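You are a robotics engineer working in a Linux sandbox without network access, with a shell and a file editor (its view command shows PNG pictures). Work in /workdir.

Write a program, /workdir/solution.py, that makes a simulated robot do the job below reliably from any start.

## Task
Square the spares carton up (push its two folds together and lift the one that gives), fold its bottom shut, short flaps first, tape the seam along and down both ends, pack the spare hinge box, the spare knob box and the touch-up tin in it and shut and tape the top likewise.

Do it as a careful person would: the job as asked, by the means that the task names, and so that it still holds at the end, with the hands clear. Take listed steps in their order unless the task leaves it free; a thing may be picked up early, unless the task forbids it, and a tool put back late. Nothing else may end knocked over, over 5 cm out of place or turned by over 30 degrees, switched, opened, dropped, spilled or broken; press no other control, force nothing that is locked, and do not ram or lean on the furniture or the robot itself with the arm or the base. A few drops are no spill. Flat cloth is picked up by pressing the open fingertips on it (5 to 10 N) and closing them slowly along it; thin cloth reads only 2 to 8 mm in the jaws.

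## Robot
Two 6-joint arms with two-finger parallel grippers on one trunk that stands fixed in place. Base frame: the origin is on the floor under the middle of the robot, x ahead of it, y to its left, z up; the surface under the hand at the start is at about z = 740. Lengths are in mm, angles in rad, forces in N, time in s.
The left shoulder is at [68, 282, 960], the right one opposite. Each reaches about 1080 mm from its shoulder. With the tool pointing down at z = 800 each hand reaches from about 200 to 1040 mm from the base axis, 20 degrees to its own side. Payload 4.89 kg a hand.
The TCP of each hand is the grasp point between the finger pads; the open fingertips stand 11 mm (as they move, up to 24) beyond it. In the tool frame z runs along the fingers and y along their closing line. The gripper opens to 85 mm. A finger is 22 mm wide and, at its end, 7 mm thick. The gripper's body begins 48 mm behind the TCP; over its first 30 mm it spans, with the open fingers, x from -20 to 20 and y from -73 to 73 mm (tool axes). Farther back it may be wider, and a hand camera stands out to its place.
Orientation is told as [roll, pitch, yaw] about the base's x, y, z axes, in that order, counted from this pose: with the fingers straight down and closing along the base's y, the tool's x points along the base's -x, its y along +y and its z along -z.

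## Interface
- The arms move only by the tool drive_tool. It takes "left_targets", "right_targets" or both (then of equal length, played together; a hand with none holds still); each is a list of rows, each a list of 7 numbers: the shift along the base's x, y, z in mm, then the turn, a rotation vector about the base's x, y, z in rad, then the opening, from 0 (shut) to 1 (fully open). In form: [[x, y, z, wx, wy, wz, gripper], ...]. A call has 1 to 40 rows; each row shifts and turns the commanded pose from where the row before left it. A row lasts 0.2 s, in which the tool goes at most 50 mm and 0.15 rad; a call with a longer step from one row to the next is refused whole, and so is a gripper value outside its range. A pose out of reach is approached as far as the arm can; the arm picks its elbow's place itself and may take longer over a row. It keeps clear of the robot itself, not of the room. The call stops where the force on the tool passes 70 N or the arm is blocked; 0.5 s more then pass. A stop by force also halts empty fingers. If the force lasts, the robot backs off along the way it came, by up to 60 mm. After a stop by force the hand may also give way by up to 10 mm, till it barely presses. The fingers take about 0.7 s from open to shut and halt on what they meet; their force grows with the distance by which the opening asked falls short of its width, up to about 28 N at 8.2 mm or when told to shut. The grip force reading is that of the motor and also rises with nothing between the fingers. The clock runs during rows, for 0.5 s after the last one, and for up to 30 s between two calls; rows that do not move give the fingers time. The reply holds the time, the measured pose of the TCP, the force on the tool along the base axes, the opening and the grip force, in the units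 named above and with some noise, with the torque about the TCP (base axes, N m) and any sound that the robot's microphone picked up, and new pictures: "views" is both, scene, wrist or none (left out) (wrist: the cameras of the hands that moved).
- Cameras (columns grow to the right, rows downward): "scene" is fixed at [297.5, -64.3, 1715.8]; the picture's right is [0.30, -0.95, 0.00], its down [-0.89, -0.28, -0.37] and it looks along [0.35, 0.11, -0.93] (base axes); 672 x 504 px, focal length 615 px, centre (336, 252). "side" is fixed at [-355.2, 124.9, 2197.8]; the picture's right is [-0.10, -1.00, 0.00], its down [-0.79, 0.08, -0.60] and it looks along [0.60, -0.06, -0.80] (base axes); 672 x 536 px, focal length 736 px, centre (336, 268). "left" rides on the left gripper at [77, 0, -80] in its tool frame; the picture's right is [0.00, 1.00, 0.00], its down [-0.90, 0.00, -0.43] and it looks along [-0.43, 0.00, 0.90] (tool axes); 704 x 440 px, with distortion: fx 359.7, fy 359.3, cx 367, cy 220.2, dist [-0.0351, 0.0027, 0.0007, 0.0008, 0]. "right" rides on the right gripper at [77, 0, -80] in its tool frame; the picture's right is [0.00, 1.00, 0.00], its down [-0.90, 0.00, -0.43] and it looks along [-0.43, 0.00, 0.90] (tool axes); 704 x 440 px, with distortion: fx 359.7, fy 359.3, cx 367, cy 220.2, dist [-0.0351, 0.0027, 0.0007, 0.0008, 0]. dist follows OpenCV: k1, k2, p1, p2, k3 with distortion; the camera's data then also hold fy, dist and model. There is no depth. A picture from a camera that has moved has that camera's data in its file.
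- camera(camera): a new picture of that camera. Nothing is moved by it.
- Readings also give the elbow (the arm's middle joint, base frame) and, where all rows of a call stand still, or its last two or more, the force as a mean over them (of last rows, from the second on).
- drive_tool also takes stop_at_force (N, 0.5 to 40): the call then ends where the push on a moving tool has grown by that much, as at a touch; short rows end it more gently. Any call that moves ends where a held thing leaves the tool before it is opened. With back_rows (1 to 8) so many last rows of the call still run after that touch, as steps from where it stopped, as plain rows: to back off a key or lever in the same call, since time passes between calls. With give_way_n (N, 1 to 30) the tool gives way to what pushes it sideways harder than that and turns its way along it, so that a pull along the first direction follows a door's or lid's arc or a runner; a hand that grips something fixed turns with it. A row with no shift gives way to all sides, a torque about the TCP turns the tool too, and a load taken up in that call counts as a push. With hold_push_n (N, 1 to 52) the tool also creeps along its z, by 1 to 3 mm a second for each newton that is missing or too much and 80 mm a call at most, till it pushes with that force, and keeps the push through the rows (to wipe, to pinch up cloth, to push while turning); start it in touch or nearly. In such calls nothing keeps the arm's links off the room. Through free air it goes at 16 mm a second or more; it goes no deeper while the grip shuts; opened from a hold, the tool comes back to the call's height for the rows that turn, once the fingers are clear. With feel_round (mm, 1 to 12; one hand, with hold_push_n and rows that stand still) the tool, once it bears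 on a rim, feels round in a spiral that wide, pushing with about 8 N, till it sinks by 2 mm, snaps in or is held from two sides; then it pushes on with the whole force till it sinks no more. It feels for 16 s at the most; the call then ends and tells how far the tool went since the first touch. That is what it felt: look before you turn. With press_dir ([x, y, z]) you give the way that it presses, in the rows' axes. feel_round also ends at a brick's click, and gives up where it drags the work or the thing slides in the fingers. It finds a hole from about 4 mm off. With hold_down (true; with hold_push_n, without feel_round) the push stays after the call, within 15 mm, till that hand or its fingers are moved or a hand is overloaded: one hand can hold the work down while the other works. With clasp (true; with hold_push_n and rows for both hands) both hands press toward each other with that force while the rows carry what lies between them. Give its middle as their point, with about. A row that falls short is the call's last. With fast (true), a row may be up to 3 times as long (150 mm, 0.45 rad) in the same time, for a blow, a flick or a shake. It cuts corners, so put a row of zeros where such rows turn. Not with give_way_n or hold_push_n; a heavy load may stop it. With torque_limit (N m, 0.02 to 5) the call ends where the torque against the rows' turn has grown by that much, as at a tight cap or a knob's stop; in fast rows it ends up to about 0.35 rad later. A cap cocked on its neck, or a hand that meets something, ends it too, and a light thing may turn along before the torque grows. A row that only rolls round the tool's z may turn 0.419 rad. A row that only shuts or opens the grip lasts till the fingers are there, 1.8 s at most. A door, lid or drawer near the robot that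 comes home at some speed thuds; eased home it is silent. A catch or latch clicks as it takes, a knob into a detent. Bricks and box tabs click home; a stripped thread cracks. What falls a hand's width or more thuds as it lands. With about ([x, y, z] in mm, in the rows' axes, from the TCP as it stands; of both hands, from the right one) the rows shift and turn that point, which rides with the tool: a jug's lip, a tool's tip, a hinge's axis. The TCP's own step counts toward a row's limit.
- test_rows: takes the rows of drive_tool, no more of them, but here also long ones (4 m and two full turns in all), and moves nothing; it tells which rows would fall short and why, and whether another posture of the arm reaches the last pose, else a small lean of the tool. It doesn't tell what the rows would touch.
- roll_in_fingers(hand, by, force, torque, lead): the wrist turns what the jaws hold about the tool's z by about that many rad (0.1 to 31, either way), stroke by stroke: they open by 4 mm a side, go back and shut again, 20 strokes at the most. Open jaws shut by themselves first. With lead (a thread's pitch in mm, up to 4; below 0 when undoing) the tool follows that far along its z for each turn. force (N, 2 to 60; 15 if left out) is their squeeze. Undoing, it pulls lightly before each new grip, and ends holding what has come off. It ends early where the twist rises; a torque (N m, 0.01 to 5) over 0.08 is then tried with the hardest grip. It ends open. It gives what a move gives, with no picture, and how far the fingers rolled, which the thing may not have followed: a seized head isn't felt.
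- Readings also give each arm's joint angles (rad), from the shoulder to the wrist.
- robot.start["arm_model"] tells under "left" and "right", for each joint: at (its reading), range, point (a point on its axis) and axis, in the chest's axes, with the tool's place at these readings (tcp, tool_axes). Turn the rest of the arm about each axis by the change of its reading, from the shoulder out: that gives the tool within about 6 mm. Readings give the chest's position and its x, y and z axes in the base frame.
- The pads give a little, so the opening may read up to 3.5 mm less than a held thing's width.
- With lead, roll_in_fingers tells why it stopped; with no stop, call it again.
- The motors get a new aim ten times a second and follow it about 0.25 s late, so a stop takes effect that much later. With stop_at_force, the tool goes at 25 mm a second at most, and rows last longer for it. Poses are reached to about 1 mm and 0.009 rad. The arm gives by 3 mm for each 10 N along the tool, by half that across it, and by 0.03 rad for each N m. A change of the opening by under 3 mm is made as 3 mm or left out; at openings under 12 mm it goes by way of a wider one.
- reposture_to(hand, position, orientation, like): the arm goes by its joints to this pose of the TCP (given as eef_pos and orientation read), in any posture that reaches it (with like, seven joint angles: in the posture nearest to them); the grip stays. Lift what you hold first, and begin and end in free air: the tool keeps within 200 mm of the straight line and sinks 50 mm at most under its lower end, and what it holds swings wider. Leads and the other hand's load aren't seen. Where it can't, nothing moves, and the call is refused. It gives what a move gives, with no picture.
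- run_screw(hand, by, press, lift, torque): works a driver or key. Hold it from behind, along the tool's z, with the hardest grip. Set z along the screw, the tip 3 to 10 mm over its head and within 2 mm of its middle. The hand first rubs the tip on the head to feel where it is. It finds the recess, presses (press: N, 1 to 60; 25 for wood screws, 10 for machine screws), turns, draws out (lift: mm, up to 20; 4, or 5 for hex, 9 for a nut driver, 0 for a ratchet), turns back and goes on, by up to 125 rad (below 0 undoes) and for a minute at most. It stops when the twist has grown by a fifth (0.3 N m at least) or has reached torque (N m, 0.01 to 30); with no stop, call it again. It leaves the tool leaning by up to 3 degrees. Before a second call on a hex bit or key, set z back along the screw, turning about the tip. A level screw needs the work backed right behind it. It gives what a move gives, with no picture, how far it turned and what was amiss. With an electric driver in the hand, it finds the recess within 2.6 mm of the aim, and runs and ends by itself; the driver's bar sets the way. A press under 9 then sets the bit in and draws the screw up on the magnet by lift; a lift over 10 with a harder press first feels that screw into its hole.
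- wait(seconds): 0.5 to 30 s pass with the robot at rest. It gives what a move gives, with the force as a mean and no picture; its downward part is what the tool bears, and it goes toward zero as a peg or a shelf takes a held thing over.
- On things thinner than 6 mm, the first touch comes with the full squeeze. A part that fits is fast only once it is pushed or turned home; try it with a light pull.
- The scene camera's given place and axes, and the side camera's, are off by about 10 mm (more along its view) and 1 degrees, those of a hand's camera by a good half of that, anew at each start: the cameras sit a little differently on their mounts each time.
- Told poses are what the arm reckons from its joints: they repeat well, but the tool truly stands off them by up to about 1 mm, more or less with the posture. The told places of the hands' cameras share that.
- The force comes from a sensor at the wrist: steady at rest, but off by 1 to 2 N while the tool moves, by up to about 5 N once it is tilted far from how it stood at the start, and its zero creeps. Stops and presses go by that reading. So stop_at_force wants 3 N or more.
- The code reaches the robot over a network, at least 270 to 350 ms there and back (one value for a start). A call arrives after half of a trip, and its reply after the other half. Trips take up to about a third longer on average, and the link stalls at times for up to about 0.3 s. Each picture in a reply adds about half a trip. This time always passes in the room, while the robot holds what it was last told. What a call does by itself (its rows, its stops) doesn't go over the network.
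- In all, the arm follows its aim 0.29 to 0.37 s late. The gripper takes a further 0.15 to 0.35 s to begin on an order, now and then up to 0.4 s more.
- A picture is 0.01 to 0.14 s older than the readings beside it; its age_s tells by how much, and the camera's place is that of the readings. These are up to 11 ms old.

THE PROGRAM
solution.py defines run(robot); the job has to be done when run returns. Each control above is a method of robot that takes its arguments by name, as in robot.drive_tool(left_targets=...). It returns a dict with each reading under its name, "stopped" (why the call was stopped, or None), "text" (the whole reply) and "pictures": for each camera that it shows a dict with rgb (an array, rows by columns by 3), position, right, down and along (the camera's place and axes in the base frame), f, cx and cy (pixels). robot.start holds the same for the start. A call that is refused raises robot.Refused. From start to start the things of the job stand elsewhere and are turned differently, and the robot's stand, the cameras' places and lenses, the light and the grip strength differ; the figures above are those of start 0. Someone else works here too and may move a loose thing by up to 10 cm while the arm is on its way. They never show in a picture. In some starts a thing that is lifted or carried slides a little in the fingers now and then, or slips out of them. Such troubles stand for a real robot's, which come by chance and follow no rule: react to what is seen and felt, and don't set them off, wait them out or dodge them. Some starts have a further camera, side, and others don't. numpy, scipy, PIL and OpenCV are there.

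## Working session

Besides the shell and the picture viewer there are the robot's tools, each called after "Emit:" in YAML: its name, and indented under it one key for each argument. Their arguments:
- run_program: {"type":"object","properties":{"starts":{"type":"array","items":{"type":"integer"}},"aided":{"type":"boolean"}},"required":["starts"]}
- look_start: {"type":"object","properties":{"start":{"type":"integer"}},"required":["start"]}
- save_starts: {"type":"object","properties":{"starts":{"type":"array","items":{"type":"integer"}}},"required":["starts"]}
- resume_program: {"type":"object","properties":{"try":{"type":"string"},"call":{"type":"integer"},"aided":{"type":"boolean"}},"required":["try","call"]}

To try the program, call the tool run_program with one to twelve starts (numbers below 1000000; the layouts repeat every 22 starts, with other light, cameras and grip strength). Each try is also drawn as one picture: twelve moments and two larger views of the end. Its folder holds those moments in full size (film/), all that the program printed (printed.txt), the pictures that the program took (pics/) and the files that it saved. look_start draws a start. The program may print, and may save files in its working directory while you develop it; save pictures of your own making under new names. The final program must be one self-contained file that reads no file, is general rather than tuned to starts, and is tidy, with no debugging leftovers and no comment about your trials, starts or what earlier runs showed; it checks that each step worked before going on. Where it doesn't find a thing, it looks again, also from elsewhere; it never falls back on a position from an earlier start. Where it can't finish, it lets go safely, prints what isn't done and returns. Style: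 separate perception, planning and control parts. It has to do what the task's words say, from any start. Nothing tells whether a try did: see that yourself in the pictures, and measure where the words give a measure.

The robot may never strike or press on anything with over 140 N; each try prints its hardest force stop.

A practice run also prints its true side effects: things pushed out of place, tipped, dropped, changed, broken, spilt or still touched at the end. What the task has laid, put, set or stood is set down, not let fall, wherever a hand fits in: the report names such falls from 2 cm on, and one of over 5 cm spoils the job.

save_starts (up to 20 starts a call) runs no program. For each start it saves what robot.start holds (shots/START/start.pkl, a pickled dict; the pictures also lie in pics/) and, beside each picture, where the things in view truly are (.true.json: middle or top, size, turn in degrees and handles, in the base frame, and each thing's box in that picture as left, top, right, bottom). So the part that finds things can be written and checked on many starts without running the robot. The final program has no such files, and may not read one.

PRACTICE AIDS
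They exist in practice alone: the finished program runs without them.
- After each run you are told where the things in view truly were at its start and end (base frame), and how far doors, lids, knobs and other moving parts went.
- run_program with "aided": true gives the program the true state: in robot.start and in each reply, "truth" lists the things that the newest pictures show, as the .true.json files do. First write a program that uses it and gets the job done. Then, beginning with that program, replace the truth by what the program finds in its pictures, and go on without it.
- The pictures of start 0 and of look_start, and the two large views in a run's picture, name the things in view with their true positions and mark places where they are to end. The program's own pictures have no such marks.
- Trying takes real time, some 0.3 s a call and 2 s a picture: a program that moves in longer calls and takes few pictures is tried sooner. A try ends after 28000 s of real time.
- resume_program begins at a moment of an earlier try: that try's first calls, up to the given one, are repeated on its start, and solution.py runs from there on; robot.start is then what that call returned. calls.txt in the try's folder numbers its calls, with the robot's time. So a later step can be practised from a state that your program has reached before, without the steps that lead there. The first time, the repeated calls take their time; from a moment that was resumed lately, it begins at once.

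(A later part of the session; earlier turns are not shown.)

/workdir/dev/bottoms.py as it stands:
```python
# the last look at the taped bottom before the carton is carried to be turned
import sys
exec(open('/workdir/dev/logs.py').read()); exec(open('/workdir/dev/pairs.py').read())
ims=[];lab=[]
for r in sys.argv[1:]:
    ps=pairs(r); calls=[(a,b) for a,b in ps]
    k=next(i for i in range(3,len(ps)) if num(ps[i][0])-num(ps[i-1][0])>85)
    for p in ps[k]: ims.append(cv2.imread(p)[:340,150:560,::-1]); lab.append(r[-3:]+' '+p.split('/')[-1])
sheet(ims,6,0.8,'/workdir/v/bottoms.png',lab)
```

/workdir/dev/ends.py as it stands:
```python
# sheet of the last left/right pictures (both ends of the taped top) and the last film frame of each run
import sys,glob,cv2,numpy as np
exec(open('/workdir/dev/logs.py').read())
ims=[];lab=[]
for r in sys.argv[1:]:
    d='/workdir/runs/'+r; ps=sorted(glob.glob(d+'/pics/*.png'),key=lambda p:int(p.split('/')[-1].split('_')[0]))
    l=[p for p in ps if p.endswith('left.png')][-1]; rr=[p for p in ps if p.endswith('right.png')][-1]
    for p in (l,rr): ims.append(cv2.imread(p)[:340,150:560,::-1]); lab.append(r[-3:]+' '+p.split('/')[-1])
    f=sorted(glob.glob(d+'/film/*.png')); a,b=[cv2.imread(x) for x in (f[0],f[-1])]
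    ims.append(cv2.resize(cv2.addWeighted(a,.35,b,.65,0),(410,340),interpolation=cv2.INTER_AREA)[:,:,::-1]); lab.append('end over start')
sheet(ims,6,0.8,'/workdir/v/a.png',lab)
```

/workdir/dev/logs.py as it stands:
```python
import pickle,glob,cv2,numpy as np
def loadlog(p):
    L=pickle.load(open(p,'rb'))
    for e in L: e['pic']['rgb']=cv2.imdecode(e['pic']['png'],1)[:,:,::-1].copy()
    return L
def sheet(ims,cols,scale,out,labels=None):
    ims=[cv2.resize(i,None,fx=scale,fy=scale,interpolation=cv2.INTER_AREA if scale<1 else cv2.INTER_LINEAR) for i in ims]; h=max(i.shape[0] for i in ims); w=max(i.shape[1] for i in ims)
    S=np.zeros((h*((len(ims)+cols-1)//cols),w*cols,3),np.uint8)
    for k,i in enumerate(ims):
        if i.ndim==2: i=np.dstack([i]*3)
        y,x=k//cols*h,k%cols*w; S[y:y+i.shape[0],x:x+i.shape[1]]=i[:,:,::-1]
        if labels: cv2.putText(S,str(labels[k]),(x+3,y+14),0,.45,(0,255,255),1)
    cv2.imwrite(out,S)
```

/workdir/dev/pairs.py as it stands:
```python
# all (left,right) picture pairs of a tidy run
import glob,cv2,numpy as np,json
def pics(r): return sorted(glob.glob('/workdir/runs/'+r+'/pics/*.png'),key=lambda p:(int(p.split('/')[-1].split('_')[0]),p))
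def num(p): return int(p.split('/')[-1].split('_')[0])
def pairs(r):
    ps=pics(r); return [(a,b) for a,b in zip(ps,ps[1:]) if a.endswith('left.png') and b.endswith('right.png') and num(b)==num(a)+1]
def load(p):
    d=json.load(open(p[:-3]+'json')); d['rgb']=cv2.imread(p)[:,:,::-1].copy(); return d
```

Emit:
run_program:
  starts: [232,233,234,235,236,237,238,239,240,241]

```text
start 232: the program ran to its end; ended at 1375 s after 498 calls; force stops 0; side effects: none; picture: runs/058_start232/film.png
truly, at the start (base frame, mm): spares carton middle [755.0, -87.0, 742.0], turned -56.0 degrees; spare hinge box middle [656.0, 209.0, 760.0], turned 153.0 degrees; spares carton inside top [718.0, -113.0, 828.0], turned -56.0 degrees; spare knob box middle [605.0, 52.0, 760.0], turned 60.0 degrees; touch-up tin middle [750.0, 133.0, 761.0], turned -92.0 degrees; spares carton back bottom flap middle [773.0, -281.0, 752.0], turned to 0.0 degrees (shut 90.0, open 0.0); spares carton front bottom flap middle [677.0, -140.0, 742.0], turned to 0.0 degrees (shut 90.0, open 0.0); spares carton left bottom flap middle [661.0, -109.0, 749.0], turned to 0.0 degrees (shut 90.0, open 0.0); spares carton right bottom flap middle [796.0, -308.0, 745.0], turned to -0.0 degrees (shut 90.0, open 0.0); spares carton back wall middle [851.0, -228.0, 752.0], turned to 178.0 degrees (shut 90.0, open 0.0); spares carton left wall middle [735.0, -58.0, 749.0], turned to 2.0 degrees (shut 90.0, open 0.0); spares carton right wall middle [870.0, -257.0, 745.0], turned to 2.0 degrees (shut 90.0, open 0.0); spares carton left top flap middle [810.0, -8.0, 749.0], turned to 0.0 degrees (shut 90.0, open 0.0)
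truly, at the end (base frame, mm): spares carton middle [667.0, 79.0, 792.0], turned -37.0 degrees; spare hinge box middle [597.0, -20.0, 763.0], turned 54.0 degrees; spares carton inside top [615.0, 9.0, 748.0], turned -37.0 degrees; spare knob box middle [595.0, -20.0, 803.0], turned 54.0 degrees; touch-up tin middle [646.0, 50.0, 764.0], turned -52.0 degrees
truly, parts that move: spares carton back bottom flap turns from 90 (shut) to 0 (open) degrees: 0 at the start, 0 to 90.3 on the way, 90 at the end; spares carton front bottom flap turns from 90 (shut) to 0 (open) degrees: 0 at the start, 0 to 90.3 on the way, 90 at the end; spares carton left bottom flap turns from 90 (shut) to 0 (open) degrees: 0 at the start, 0 to 164.1 on the way, 89.7 at the end; spares carton right bottom flap turns from 90 (shut) to 0 (open) degrees: -0 at the start, -0 to 163 on the way, 89.7 at the end; spares carton back wall turns from 90 (shut) to 0 (open) degrees: 178 at the start, 52.8 to 178 on the way, 92.1 at the end; spares carton left wall turns from 90 (shut) to 0 (open) degrees: 2 at the start, 2 to 127.2 on the way, 87.9 at the end; spares carton right wall turns from 90 (shut) to 0 (open) degrees: 2 at the start, 2 to 127.2 on the way, 87.9 at the end; spares carton left top flap turns from 90 (shut) to 0 (open) degrees: 0 at the start, 0 to 165.8 on the way, 90.2 at the end
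Trouble in the step 'clear the working space': a held thing left the fingers.
The carton is packed, shut and taped.

start 233: the program ran to its end; ended at 1260 s after 462 calls; force stops 0; side effects: none; picture: runs/058_start233/film.png
truly, at the start (base frame, mm): spares carton middle [732.0, -95.0, 742.0], turned -45.0 degrees; spare hinge box middle [470.0, -30.0, 760.0], turned 130.0 degrees; spares carton inside top [700.0, -127.0, 828.0], turned -45.0 degrees; spare knob box middle [610.0, 214.0, 760.0], turned -135.0 degrees; touch-up tin middle [599.0, 45.0, 761.0], turned -177.0 degrees; spares carton left bottom flap middle [643.0, -134.0, 749.0], turned to 0.0 degrees (shut 90.0, open 0.0); spares carton front bottom flap middle [666.0, -162.0, 742.0], turned to 0.0 degrees (shut 90.0, open 0.0); spares carton left top flap middle [771.0, -7.0, 749.0], turned to 0.0 degrees (shut 90.0, open 0.0); spares carton left wall middle [707.0, -71.0, 749.0], turned to 2.0 degrees (shut 90.0, open 0.0); spares carton back bottom flap middle [786.0, -282.0, 752.0], turned to 0.0 degrees (shut 90.0, open 0.0); spares carton front top flap middle [798.0, -29.0, 742.0], turned to 0.0 degrees (shut 90.0, open 0.0); spares carton right bottom flap middle [813.0, -304.0, 745.0], turned to -0.0 degrees (shut 90.0, open 0.0); carton leaflet middle [996.0, 49.0, 873.0], turned -45.0 degrees; spares carton back wall middle [852.0, -216.0, 752.0], turned to 178.0 degrees (shut 90.0, open 0.0)
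truly, at the end (base frame, mm): spares carton middle [655.0, 18.0, 792.0], turned -38.0 degrees; spare hinge box middle [580.0, -76.0, 763.0], turned 53.0 degrees; spares carton inside top [602.0, -50.0, 748.0], turned -38.0 degrees; spare knob box middle [582.0, -74.0, 803.0], turned 52.0 degrees; touch-up tin middle [631.0, -11.0, 764.0], turned -80.0 degrees
truly, parts that move: spares carton left bottom flap turns from 90 (shut) to 0 (open) degrees: 0 at the start, 0 to 163.1 on the way, 89.7 at the end; spares carton front bottom flap turns from 90 (shut) to 0 (open) degrees: 0 at the start, 0 to 90.3 on the way, 90 at the end; spares carton left top flap turns from 90 (shut) to 0 (open) degrees: 0 at the start, 0 to 166 on the way, 90.4 at the end; spares carton left wall turns from 90 (shut) to 0 (open) degrees: 2 at the start, 2 to 126.9 on the way, 88.9 at the end; spares carton back bottom flap turns from 90 (shut) to 0 (open) degrees: 0 at the start, 0 to 90.3 on the way, 90 at the end; spares carton front top flap turns from 90 (shut) to 0 (open) degrees: 0 at the start, 0 to 90.3 on the way, 90.3 at the end; spares carton right bottom flap turns from 90 (shut) to 0 (open) degrees: -0 at the start, -0 to 163.7 on the way, 89.7 at the end; spares carton back wall turns from 90 (shut) to 0 (open) degrees: 178 at the start, 53.1 to 178 on the way, 91.1 at the end
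The carton is packed, shut and taped.

start 234: the program ran to its end; ended at 1339 s after 492 calls; force stops 0; side effects: none; picture: runs/058_start234/film.png
truly, at the start (base frame, mm): spares carton middle [691.0, -179.0, 742.0], turned -33.0 degrees; spare hinge box middle [509.0, 17.0, 760.0], turned -177.0 degrees; spares carton inside top [667.0, -217.0, 828.0], turned -33.0 degrees; spare knob box middle [567.0, 205.0, 760.0], turned 119.0 degrees; touch-up tin middle [642.0, 76.0, 761.0], turned 158.0 degrees; spares carton left bottom flap middle [612.0, -235.0, 749.0], turned to 0.0 degrees (shut 90.0, open 0.0); spares carton front bottom flap middle [640.0, -258.0, 742.0], turned to 0.0 degrees (shut 90.0, open 0.0); spares carton left wall middle [661.0, -160.0, 749.0], turned to 2.0 degrees (shut 90.0, open 0.0); spares carton back bottom flap middle [782.0, -350.0, 752.0], turned to 0.0 degrees (shut 90.0, open 0.0); spares carton left top flap middle [710.0, -85.0, 749.0], turned to 0.0 degrees (shut 90.0, open 0.0); spares carton right bottom flap middle [814.0, -366.0, 745.0], turned to -0.0 degrees (shut 90.0, open 0.0); spares carton front top flap middle [742.0, -100.0, 742.0], turned to 0.0 degrees (shut 90.0, open 0.0); spares carton back wall middle [833.0, -272.0, 752.0], turned to 178.0 degrees (shut 90.0, open 0.0); spares carton right wall middle [863.0, -291.0, 745.0], turned to 2.0 degrees (shut 90.0, open 0.0)
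truly, at the end (base frame, mm): spares carton middle [655.0, 17.0, 792.0], turned -38.0 degrees; spare hinge box middle [581.0, -75.0, 763.0], turned 53.0 degrees; spares carton inside top [602.0, -51.0, 748.0], turned -38.0 degrees; spare knob box middle [583.0, -76.0, 803.0], turned 53.0 degrees; touch-up tin middle [634.0, -10.0, 764.0], turned -135.0 degrees
truly, parts that move: spares carton left bottom flap turns from 90 (shut) to 0 (open) degrees: 0 at the start, 0 to 164.8 on the way, 89.7 at the end; spares carton front bottom flap turns from 90 (shut) to 0 (open) degrees: 0 at the start, 0 to 90.3 on the way, 90 at the end; spares carton left wall turns from 90 (shut) to 0 (open) degrees: 2 at the start, 2 to 128.5 on the way, 89.4 at the end; spares carton back bottom flap turns from 90 (shut) to 0 (open) degrees: 0 at the start, 0 to 90.3 on the way, 90 at the end; spares carton left top flap turns from 90 (shut) to 0 (open) degrees: 0 at the start, 0 to 163.8 on the way, 90 at the end; spares carton right bottom flap turns from 90 (shut) to 0 (open) degrees: -0 at the start, -0 to 163.3 on the way, 89.7 at the end; spares carton front top flap turns from 90 (shut) to 0 (open) degrees: 0 at the start, 0 to 90.3 on the way, 90.3 at the end; spares carton back wall turns from 90 (shut) to 0 (open) degrees: 178 at the start, 51.5 to 178 on the way, 90.6 at the end
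Trouble in the step 'pack the spare hinge box': a held thing left the fingers.
The carton is packed, shut and taped.

start 235: the program ran to its end; ended at 1323 s after 478 calls; force stops 0; side effects: none; picture: runs/058_start235/film.png
truly, at the start (base frame, mm): spares carton middle [780.0, -153.0, 742.0], turned -60.0 degrees; spare hinge box middle [750.0, 135.0, 760.0], turned 69.0 degrees; spares carton inside top [742.0, -176.0, 828.0], turned -60.0 degrees; spare knob box middle [529.0, 77.0, 760.0], turned 148.0 degrees; touch-up tin middle [592.0, -27.0, 761.0], turned -39.0 degrees; spares carton front bottom flap middle [699.0, -201.0, 742.0], turned to 0.0 degrees (shut 90.0, open 0.0); spares carton left bottom flap middle [685.0, -168.0, 749.0], turned to 0.0 degrees (shut 90.0, open 0.0); spares carton back bottom flap middle [784.0, -347.0, 752.0], turned to 0.0 degrees (shut 90.0, open 0.0); spares carton right bottom flap middle [805.0, -376.0, 745.0], turned to -0.0 degrees (shut 90.0, open 0.0); spares carton left wall middle [763.0, -123.0, 749.0], turned to 2.0 degrees (shut 90.0, open 0.0); spares carton back wall middle [866.0, -300.0, 752.0], turned to 178.0 degrees (shut 90.0, open 0.0)
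truly, at the end (base frame, mm): spares carton middle [636.0, 40.0, 792.0], turned -38.0 degrees; spare hinge box middle [564.0, -53.0, 763.0], turned -128.0 degrees; spares carton inside top [583.0, -28.0, 748.0], turned -38.0 degrees; spare knob box middle [563.0, -52.0, 803.0], turned 52.0 degrees; touch-up tin middle [615.0, 13.0, 764.0], turned -3.0 degrees
truly, parts that move: spares carton front bottom flap turns from 90 (shut) to 0 (open) degrees: 0 at the start, 0 to 90.3 on the way, 90 at the end; spares carton left bottom flap turns from 90 (shut) to 0 (open) degrees: 0 at the start, 0 to 163.7 on the way, 89.7 at the end; spares carton back bottom flap turns from 90 (shut) to 0 (open) degrees: 0 at the start, 0 to 90.3 on the way, 90 at the end; spares carton right bottom flap turns from 90 (shut) to 0 (open) degrees: -0 at the start, -0 to 165.4 on the way, 89.7 at the end; spares carton left wall turns from 90 (shut) to 0 (open) degrees: 2 at the start, 2 to 128 on the way, 89.2 at the end; spares carton back wall turns from 90 (shut) to 0 (open) degrees: 178 at the start, 52 to 178 on the way, 90.8 at the end; spares carton left top flap turns from 90 (shut) to 0 (open) degrees: 0 at the start, 0 to 164.3 on the way, 90 at the end; spares carton front top flap turns from 90 (shut) to 0 (open) degrees: 0 at the start, 0 to 90.3 on the way, 90.3 at the end
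The carton is packed, shut and taped.

start 236: the program ran to its end; ended at 1384 s after 501 calls; force stops 0; side effects: none; picture: runs/058_start236/film.png
truly, at the start (base frame, mm): spares carton middle [721.0, -267.0, 742.0], turned -45.0 degrees; spare hinge box middle [527.0, -114.0, 760.0], turned 103.0 degrees; spares carton inside top [690.0, -299.0, 828.0], turned -45.0 degrees; spare knob box middle [607.0, -5.0, 760.0], turned 142.0 degrees; touch-up tin middle [728.0, 52.0, 761.0], turned 46.0 degrees; spares carton left bottom flap middle [633.0, -306.0, 749.0], turned to 0.0 degrees (shut 90.0, open 0.0); spares carton front bottom flap middle [656.0, -334.0, 742.0], turned to 0.0 degrees (shut 90.0, open 0.0); spares carton left wall middle [696.0, -242.0, 749.0], turned to 2.0 degrees (shut 90.0, open 0.0); spares carton back bottom flap middle [776.0, -453.0, 752.0], turned to 0.0 degrees (shut 90.0, open 0.0); spares carton right bottom flap middle [804.0, -475.0, 745.0], turned to -0.0 degrees (shut 90.0, open 0.0); spares carton back wall middle [842.0, -386.0, 752.0], turned to 178.0 degrees (shut 90.0, open 0.0); spares carton left top flap middle [760.0, -178.0, 749.0], turned to 0.0 degrees (shut 90.0, open 0.0); spares carton right wall middle [867.0, -411.0, 745.0], turned to 2.0 degrees (shut 90.0, open 0.0); spares carton front top flap middle [787.0, -200.0, 742.0], turned to 0.0 degrees (shut 90.0, open 0.0)
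truly, at the end (base frame, mm): spares carton middle [635.0, -30.0, 792.0], turned -37.0 degrees; spare hinge box middle [562.0, -123.0, 763.0], turned 53.0 degrees; spares carton inside top [582.0, -99.0, 748.0], turned -37.0 degrees; spare knob box middle [564.0, -123.0, 803.0], turned -128.0 degrees; touch-up tin middle [613.0, -56.0, 764.0], turned 84.0 degrees; right bar cabinet top drawer middle [568.0, 643.0, 767.0], slid to 0.0 (shut 0.0, open 460.0)
truly, parts that move: spares carton left bottom flap turns from 90 (shut) to 0 (open) degrees: 0 at the start, 0 to 162.6 on the way, 89.7 at the end; spares carton front bottom flap turns from 90 (shut) to 0 (open) degrees: 0 at the start, 0 to 90.3 on the way, 90 at the end; spares carton left wall turns from 90 (shut) to 0 (open) degrees: 2 at the start, 2 to 128.4 on the way, 89.4 at the end; spares carton back bottom flap turns from 90 (shut) to 0 (open) degrees: 0 at the start, 0 to 90.3 on the way, 90 at the end; spares carton right bottom flap turns from 90 (shut) to 0 (open) degrees: -0 at the start, -0 to 164.8 on the way, 89.7 at the end; spares carton back wall turns from 90 (shut) to 0 (open) degrees: 178 at the start, 51.6 to 178 on the way, 90.6 at the end; spares carton left top flap turns from 90 (shut) to 0 (open) degrees: 0 at the start, 0 to 164 on the way, 90 at the end; spares carton right wall turns from 90 (shut) to 0 (open) degrees: 2 at the start, 2 to 128.4 on the way, 89.4 at the end
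The carton is packed, shut and taped.

start 237: the program ran to its end; ended at 1319 s after 480 calls; force stops 0; side effects: none; picture: runs/058_start237/film.png
truly, at the start (base frame, mm): spares carton middle [767.0, -131.0, 742.0], turned -45.0 degrees; spare hinge box middle [539.0, -69.0, 760.0], turned 27.0 degrees; spares carton inside top [736.0, -162.0, 828.0], turned -45.0 degrees; spare knob box middle [619.0, 11.0, 760.0], turned 145.0 degrees; touch-up tin middle [629.0, 192.0, 761.0], turned -15.0 degrees; spares carton left bottom flap middle [679.0, -170.0, 749.0], turned to 0.0 degrees (shut 90.0, open 0.0); spares carton front bottom flap middle [701.0, -197.0, 742.0], turned to 0.0 degrees (shut 90.0, open 0.0); spares carton left wall middle [742.0, -106.0, 749.0], turned to 2.0 degrees (shut 90.0, open 0.0); spares carton back bottom flap middle [821.0, -317.0, 752.0], turned to 0.0 degrees (shut 90.0, open 0.0)
truly, at the end (base frame, mm): spares carton middle [634.0, 42.0, 792.0], turned -38.0 degrees; spare hinge box middle [564.0, -52.0, 763.0], turned -128.0 degrees; spares carton inside top [581.0, -27.0, 748.0], turned -38.0 degrees; spare knob box middle [563.0, -53.0, 803.0], turned -128.0 degrees; touch-up tin middle [614.0, 14.0, 764.0], turned 23.0 degrees
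truly, parts that move: spares carton left bottom flap turns from 90 (shut) to 0 (open) degrees: 0 at the start, 0 to 162.2 on the way, 89.7 at the end; spares carton front bottom flap turns from 90 (shut) to 0 (open) degrees: 0 at the start, 0 to 90.3 on the way, 90 at the end; spares carton left wall turns from 90 (shut) to 0 (open) degrees: 2 at the start, 2 to 128.4 on the way, 89 at the end; spares carton back bottom flap turns from 90 (shut) to 0 (open) degrees: 0 at the start, 0 to 90.3 on the way, 90 at the end; spares carton left top flap turns from 90 (shut) to 0 (open) degrees: 0 at the start, 0 to 162.6 on the way, 90 at the end; spares carton front top flap turns from 90 (shut) to 0 (open) degrees: 0 at the start, 0 to 90.3 on the way, 90.3 at the end; spares carton back wall turns from 90 (shut) to 0 (open) degrees: 178 at the start, 51.6 to 178 on the way, 91 at the end; spares carton back top flap turns from 90 (shut) to 0 (open) degrees: 0 at the start, -0.1 to 90.3 on the way, 90.2 at the end
The carton is packed, shut and taped.

start 238: the program ran to its end; ended at 1612 s after 582 calls; force stops 0; side effects: none; picture: runs/058_start238/film.png
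truly, at the start (base frame, mm): spares carton middle [679.0, -196.0, 742.0], turned -38.0 degrees; spare hinge box middle [687.0, 110.0, 760.0], turned -47.0 degrees; spares carton inside top [652.0, -231.0, 828.0], turned -38.0 degrees; spare knob box middle [541.0, 41.0, 760.0], turned -96.0 degrees; touch-up tin middle [466.0, -71.0, 761.0], turned 45.0 degrees; spares carton front bottom flap middle [621.0, -270.0, 742.0], turned to 0.0 degrees (shut 90.0, open 0.0); spares carton left bottom flap middle [596.0, -245.0, 749.0], turned to 0.0 degrees (shut 90.0, open 0.0); spares carton back bottom flap middle [755.0, -374.0, 752.0], turned to 0.0 degrees (shut 90.0, open 0.0); spares carton right bottom flap middle [785.0, -393.0, 745.0], turned to -0.0 degrees (shut 90.0, open 0.0); spares carton left top flap middle [707.0, -103.0, 749.0], turned to 0.0 degrees (shut 90.0, open 0.0); spares carton left wall middle [651.0, -174.0, 749.0], turned to 2.0 degrees (shut 90.0, open 0.0); spares carton back wall middle [813.0, -300.0, 752.0], turned to 178.0 degrees (shut 90.0, open 0.0); spares carton front top flap middle [737.0, -122.0, 742.0], turned to 0.0 degrees (shut 90.0, open 0.0); spares carton right wall middle [841.0, -322.0, 745.0], turned to 2.0 degrees (shut 90.0, open 0.0)
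truly, at the end (base frame, mm): spares carton middle [626.0, 47.0, 792.0], turned -38.0 degrees; spare hinge box middle [556.0, -47.0, 763.0], turned -128.0 degrees; spares carton inside top [573.0, -22.0, 748.0], turned -38.0 degrees; spare knob box middle [558.0, -45.0, 803.0], turned -128.0 degrees; touch-up tin middle [604.0, 17.0, 764.0], turned 112.0 degrees
truly, parts that move: spares carton front bottom flap turns from 90 (shut) to 0 (open) degrees: 0 at the start, 0 to 90.3 on the way, 90 at the end; spares carton left bottom flap turns from 90 (shut) to 0 (open) degrees: 0 at the start, 0 to 165.5 on the way, 89.7 at the end; spares carton back bottom flap turns from 90 (shut) to 0 (open) degrees: 0 at the start, 0 to 90.3 on the way, 90 at the end; spares carton right bottom flap turns from 90 (shut) to 0 (open) degrees: -0 at the start, -0 to 163.4 on the way, 89.7 at the end; spares carton left top flap turns from 90 (shut) to 0 (open) degrees: 0 at the start, 0 to 165.6 on the way, 90.1 at the end; spares carton left wall turns from 90 (shut) to 0 (open) degrees: 2 at the start, 2 to 127.8 on the way, 88 at the end; spares carton back wall turns from 90 (shut) to 0 (open) degrees: 178 at the start, 52.2 to 178 on the way, 92 at the end; spares carton front top flap turns from 90 (shut) to 0 (open) degrees: 0 at the start, 0 to 90.3 on the way, 90.3 at the end
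Trouble in the step 'pack the spare knob box': a held thing left the fingers.
Trouble in the step 'tape its top': the tape gun has slid in the fingers.
Trouble in letting go: the tape gun has to be taken anew.
The carton is packed, shut and taped.

start 239: the program ran to its end; ended at 1355 s after 502 calls; force stops 0; side effects: none; picture: runs/058_start239/film.png
truly, at the start (base frame, mm): spares carton middle [725.0, -196.0, 742.0], turned -31.0 degrees; spare hinge box middle [559.0, -52.0, 760.0], turned 135.0 degrees; spares carton inside top [703.0, -234.0, 828.0], turned -31.0 degrees; spare knob box middle [613.0, 51.0, 760.0], turned -45.0 degrees; touch-up tin middle [799.0, 3.0, 761.0], turned -61.0 degrees; spares carton left bottom flap middle [649.0, -255.0, 749.0], turned to 0.0 degrees (shut 90.0, open 0.0); spares carton front bottom flap middle [677.0, -277.0, 742.0], turned to 0.0 degrees (shut 90.0, open 0.0); spares carton left top flap middle [741.0, -101.0, 749.0], turned to 0.0 degrees (shut 90.0, open 0.0); spares carton left wall middle [695.0, -178.0, 749.0], turned to 2.0 degrees (shut 90.0, open 0.0); carton leaflet middle [1000.0, 76.0, 873.0], turned -44.0 degrees; spares carton front top flap middle [773.0, -116.0, 742.0], turned to 0.0 degrees (shut 90.0, open 0.0); spares carton back bottom flap middle [823.0, -364.0, 752.0], turned to 0.0 degrees (shut 90.0, open 0.0)
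truly, at the end (base frame, mm): spares carton middle [636.0, 39.0, 792.0], turned -36.0 degrees; spare hinge box middle [565.0, -58.0, 763.0], turned 54.0 degrees; spare knob box middle [564.0, -59.0, 803.0], turned -125.0 degrees; touch-up tin middle [615.0, 10.0, 764.0], turned -113.0 degrees
truly, parts that move: spares carton left bottom flap turns from 90 (shut) to 0 (open) degrees: 0 at the start, 0 to 164.7 on the way, 89.7 at the end; spares carton front bottom flap turns from 90 (shut) to 0 (open) degrees: 0 at the start, 0 to 90.3 on the way, 90 at the end; spares carton left top flap turns from 90 (shut) to 0 (open) degrees: 0 at the start, 0 to 164.3 on the way, 90 at the end; spares carton left wall turns from 90 (shut) to 0 (open) degrees: 2 at the start, 2 to 127 on the way, 90 at the end; spares carton front top flap turns from 90 (shut) to 0 (open) degrees: 0 at the start, -0.1 to 90.3 on the way, 90.3 at the end; spares carton back bottom flap turns from 90 (shut) to 0 (open) degrees: 0 at the start, 0 to 90.3 on the way, 90 at the end; spares carton back wall turns from 90 (shut) to 0 (open) degrees: 178 at the start, 53 to 178 on the way, 90 at the end; spares carton back top flap turns from 90 (shut) to 0 (open) degrees: 0 at the start, 0 to 90.3 on the way, 90.2 at the end
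The carton is packed, shut and taped.

start 240: the program ran to its end; ended at 1310 s after 493 calls; force stops 0; side effects: none; picture: runs/058_start240/film.png
truly, at the start (base frame, mm): spares carton middle [713.0, -145.0, 742.0], turned -59.0 degrees; spare hinge box middle [428.0, -64.0, 760.0], turned -6.0 degrees; spares carton inside top [675.0, -168.0, 828.0], turned -59.0 degrees; spare knob box middle [487.0, 101.0, 760.0], turned 45.0 degrees; touch-up tin middle [627.0, 162.0, 761.0], turned 69.0 degrees; spares carton left bottom flap middle [618.0, -161.0, 749.0], turned to 0.0 degrees (shut 90.0, open 0.0); spares carton front bottom flap middle [632.0, -193.0, 742.0], turned to 0.0 degrees (shut 90.0, open 0.0); spares carton back bottom flap middle [720.0, -339.0, 752.0], turned to 0.0 degrees (shut 90.0, open 0.0); spares carton left wall middle [695.0, -115.0, 749.0], turned to 2.0 degrees (shut 90.0, open 0.0); spares carton back wall middle [800.0, -290.0, 752.0], turned to 178.0 degrees (shut 90.0, open 0.0); spares carton left top flap middle [772.0, -68.0, 749.0], turned to 0.0 degrees (shut 90.0, open 0.0); spares carton front top flap middle [793.0, -96.0, 742.0], turned to 0.0 degrees (shut 90.0, open 0.0); spares carton back top flap middle [881.0, -242.0, 752.0], turned to 0.0 degrees (shut 90.0, open 0.0)
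truly, at the end (base frame, mm): spares carton middle [645.0, -42.0, 792.0], turned -36.0 degrees; spare hinge box middle [575.0, -138.0, 763.0], turned -127.0 degrees; spares carton inside top [594.0, -113.0, 748.0], turned -36.0 degrees; spare knob box middle [573.0, -138.0, 803.0], turned -127.0 degrees; touch-up tin middle [625.0, -73.0, 764.0], turned 108.0 degrees
truly, parts that move: spares carton left bottom flap turns from 90 (shut) to 0 (open) degrees: 0 at the start, 0 to 162.8 on the way, 89.7 at the end; spares carton front bottom flap turns from 90 (shut) to 0 (open) degrees: 0 at the start, 0 to 90.3 on the way, 90 at the end; spares carton back bottom flap turns from 90 (shut) to 0 (open) degrees: 0 at the start, 0 to 90.3 on the way, 90 at the end; spares carton left wall turns from 90 (shut) to 0 (open) degrees: 2 at the start, 2 to 127.9 on the way, 89.3 at the end; spares carton back wall turns from 90 (shut) to 0 (open) degrees: 178 at the start, 52.1 to 178 on the way, 90.7 at the end; spares carton left top flap turns from 90 (shut) to 0 (open) degrees: 0 at the start, 0 to 165.3 on the way, 90 at the end; spares carton front top flap turns from 90 (shut) to 0 (open) degrees: 0 at the start, -0.1 to 90.3 on the way, 90.3 at the end; spares carton back top flap turns from 90 (shut) to 0 (open) degrees: 0 at the start, 0 to 90.3 on the way, 90.2 at the end
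The carton is packed, shut and taped.

start 241: the program ran to its end; ended at 1497 s after 524 calls; force stops 0; side effects: none; picture: runs/058_start241/film.png
truly, at the start (base frame, mm): spares carton middle [781.0, -109.0, 742.0], turned -45.0 degrees; spare hinge box middle [542.0, -15.0, 760.0], turned 33.0 degrees; spares carton inside top [750.0, -141.0, 828.0], turned -45.0 degrees; spare knob box middle [586.0, 193.0, 760.0], turned 154.0 degrees; touch-up tin middle [669.0, 122.0, 761.0], turned -83.0 degrees; spares carton left bottom flap middle [693.0, -147.0, 749.0], turned to 0.0 degrees (shut 90.0, open 0.0); spares carton front bottom flap middle [715.0, -175.0, 742.0], turned to 0.0 degrees (shut 90.0, open 0.0); spares carton left wall middle [757.0, -84.0, 749.0], turned to 2.0 degrees (shut 90.0, open 0.0); spares carton back bottom flap middle [834.0, -296.0, 752.0], turned to 0.0 degrees (shut 90.0, open 0.0); spares carton left top flap middle [821.0, -21.0, 749.0], turned to 0.0 degrees (shut 90.0, open 0.0)
truly, at the end (base frame, mm): spares carton middle [653.0, 19.0, 792.0], turned -36.0 degrees; spare hinge box middle [581.0, -77.0, 763.0], turned -125.0 degrees; spares carton inside top [602.0, -50.0, 748.0], turned -36.0 degrees; spare knob box middle [582.0, -75.0, 803.0], turned 53.0 degrees; touch-up tin middle [631.0, -10.0, 764.0], turned -14.0 degrees
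truly, parts that move: spares carton left bottom flap turns from 90 (shut) to 0 (open) degrees: 0 at the start, 0 to 164.6 on the way, 89.7 at the end; spares carton front bottom flap turns from 90 (shut) to 0 (open) degrees: 0 at the start, 0 to 90.3 on the way, 90 at the end; spares carton left wall turns from 90 (shut) to 0 (open) degrees: 2 at the start, 2 to 128.4 on the way, 89.1 at the end; spares carton back bottom flap turns from 90 (shut) to 0 (open) degrees: 0 at the start, 0 to 90.3 on the way, 90 at the end; spares carton left top flap turns from 90 (shut) to 0 (open) degrees: 0 at the start, 0 to 165.3 on the way, 90.2 at the end; spares carton front top flap turns from 90 (shut) to 0 (open) degrees: 0 at the start, 0 to 90.3 on the way, 90.3 at the end; spares carton back wall turns from 90 (shut) to 0 (open) degrees: 178 at the start, 51.6 to 178 on the way, 90.9 at the end; spares carton back top flap turns from 90 (shut) to 0 (open) degrees: 0 at the start, 0 to 90.3 on the way, 90.1 at the end
Trouble in the step 'clear the working space': the spare knob box is not between the fingers.
Trouble in the step 'square the carton up': a hand met something on its way in.
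The carton is packed, shut and taped.
```

```bash
cd /workdir && cmp solution.py solution_058.py && cmp solution.py runs/058_start241/solution.py && echo same && R=$(for s in 232 233 234 235 236 237 238 239 240 241; do echo 058_start$s; done) && python3 dev/ends.py $R; python3 dev/bottoms.py $R; echo ok
```

```text
same
ok
```

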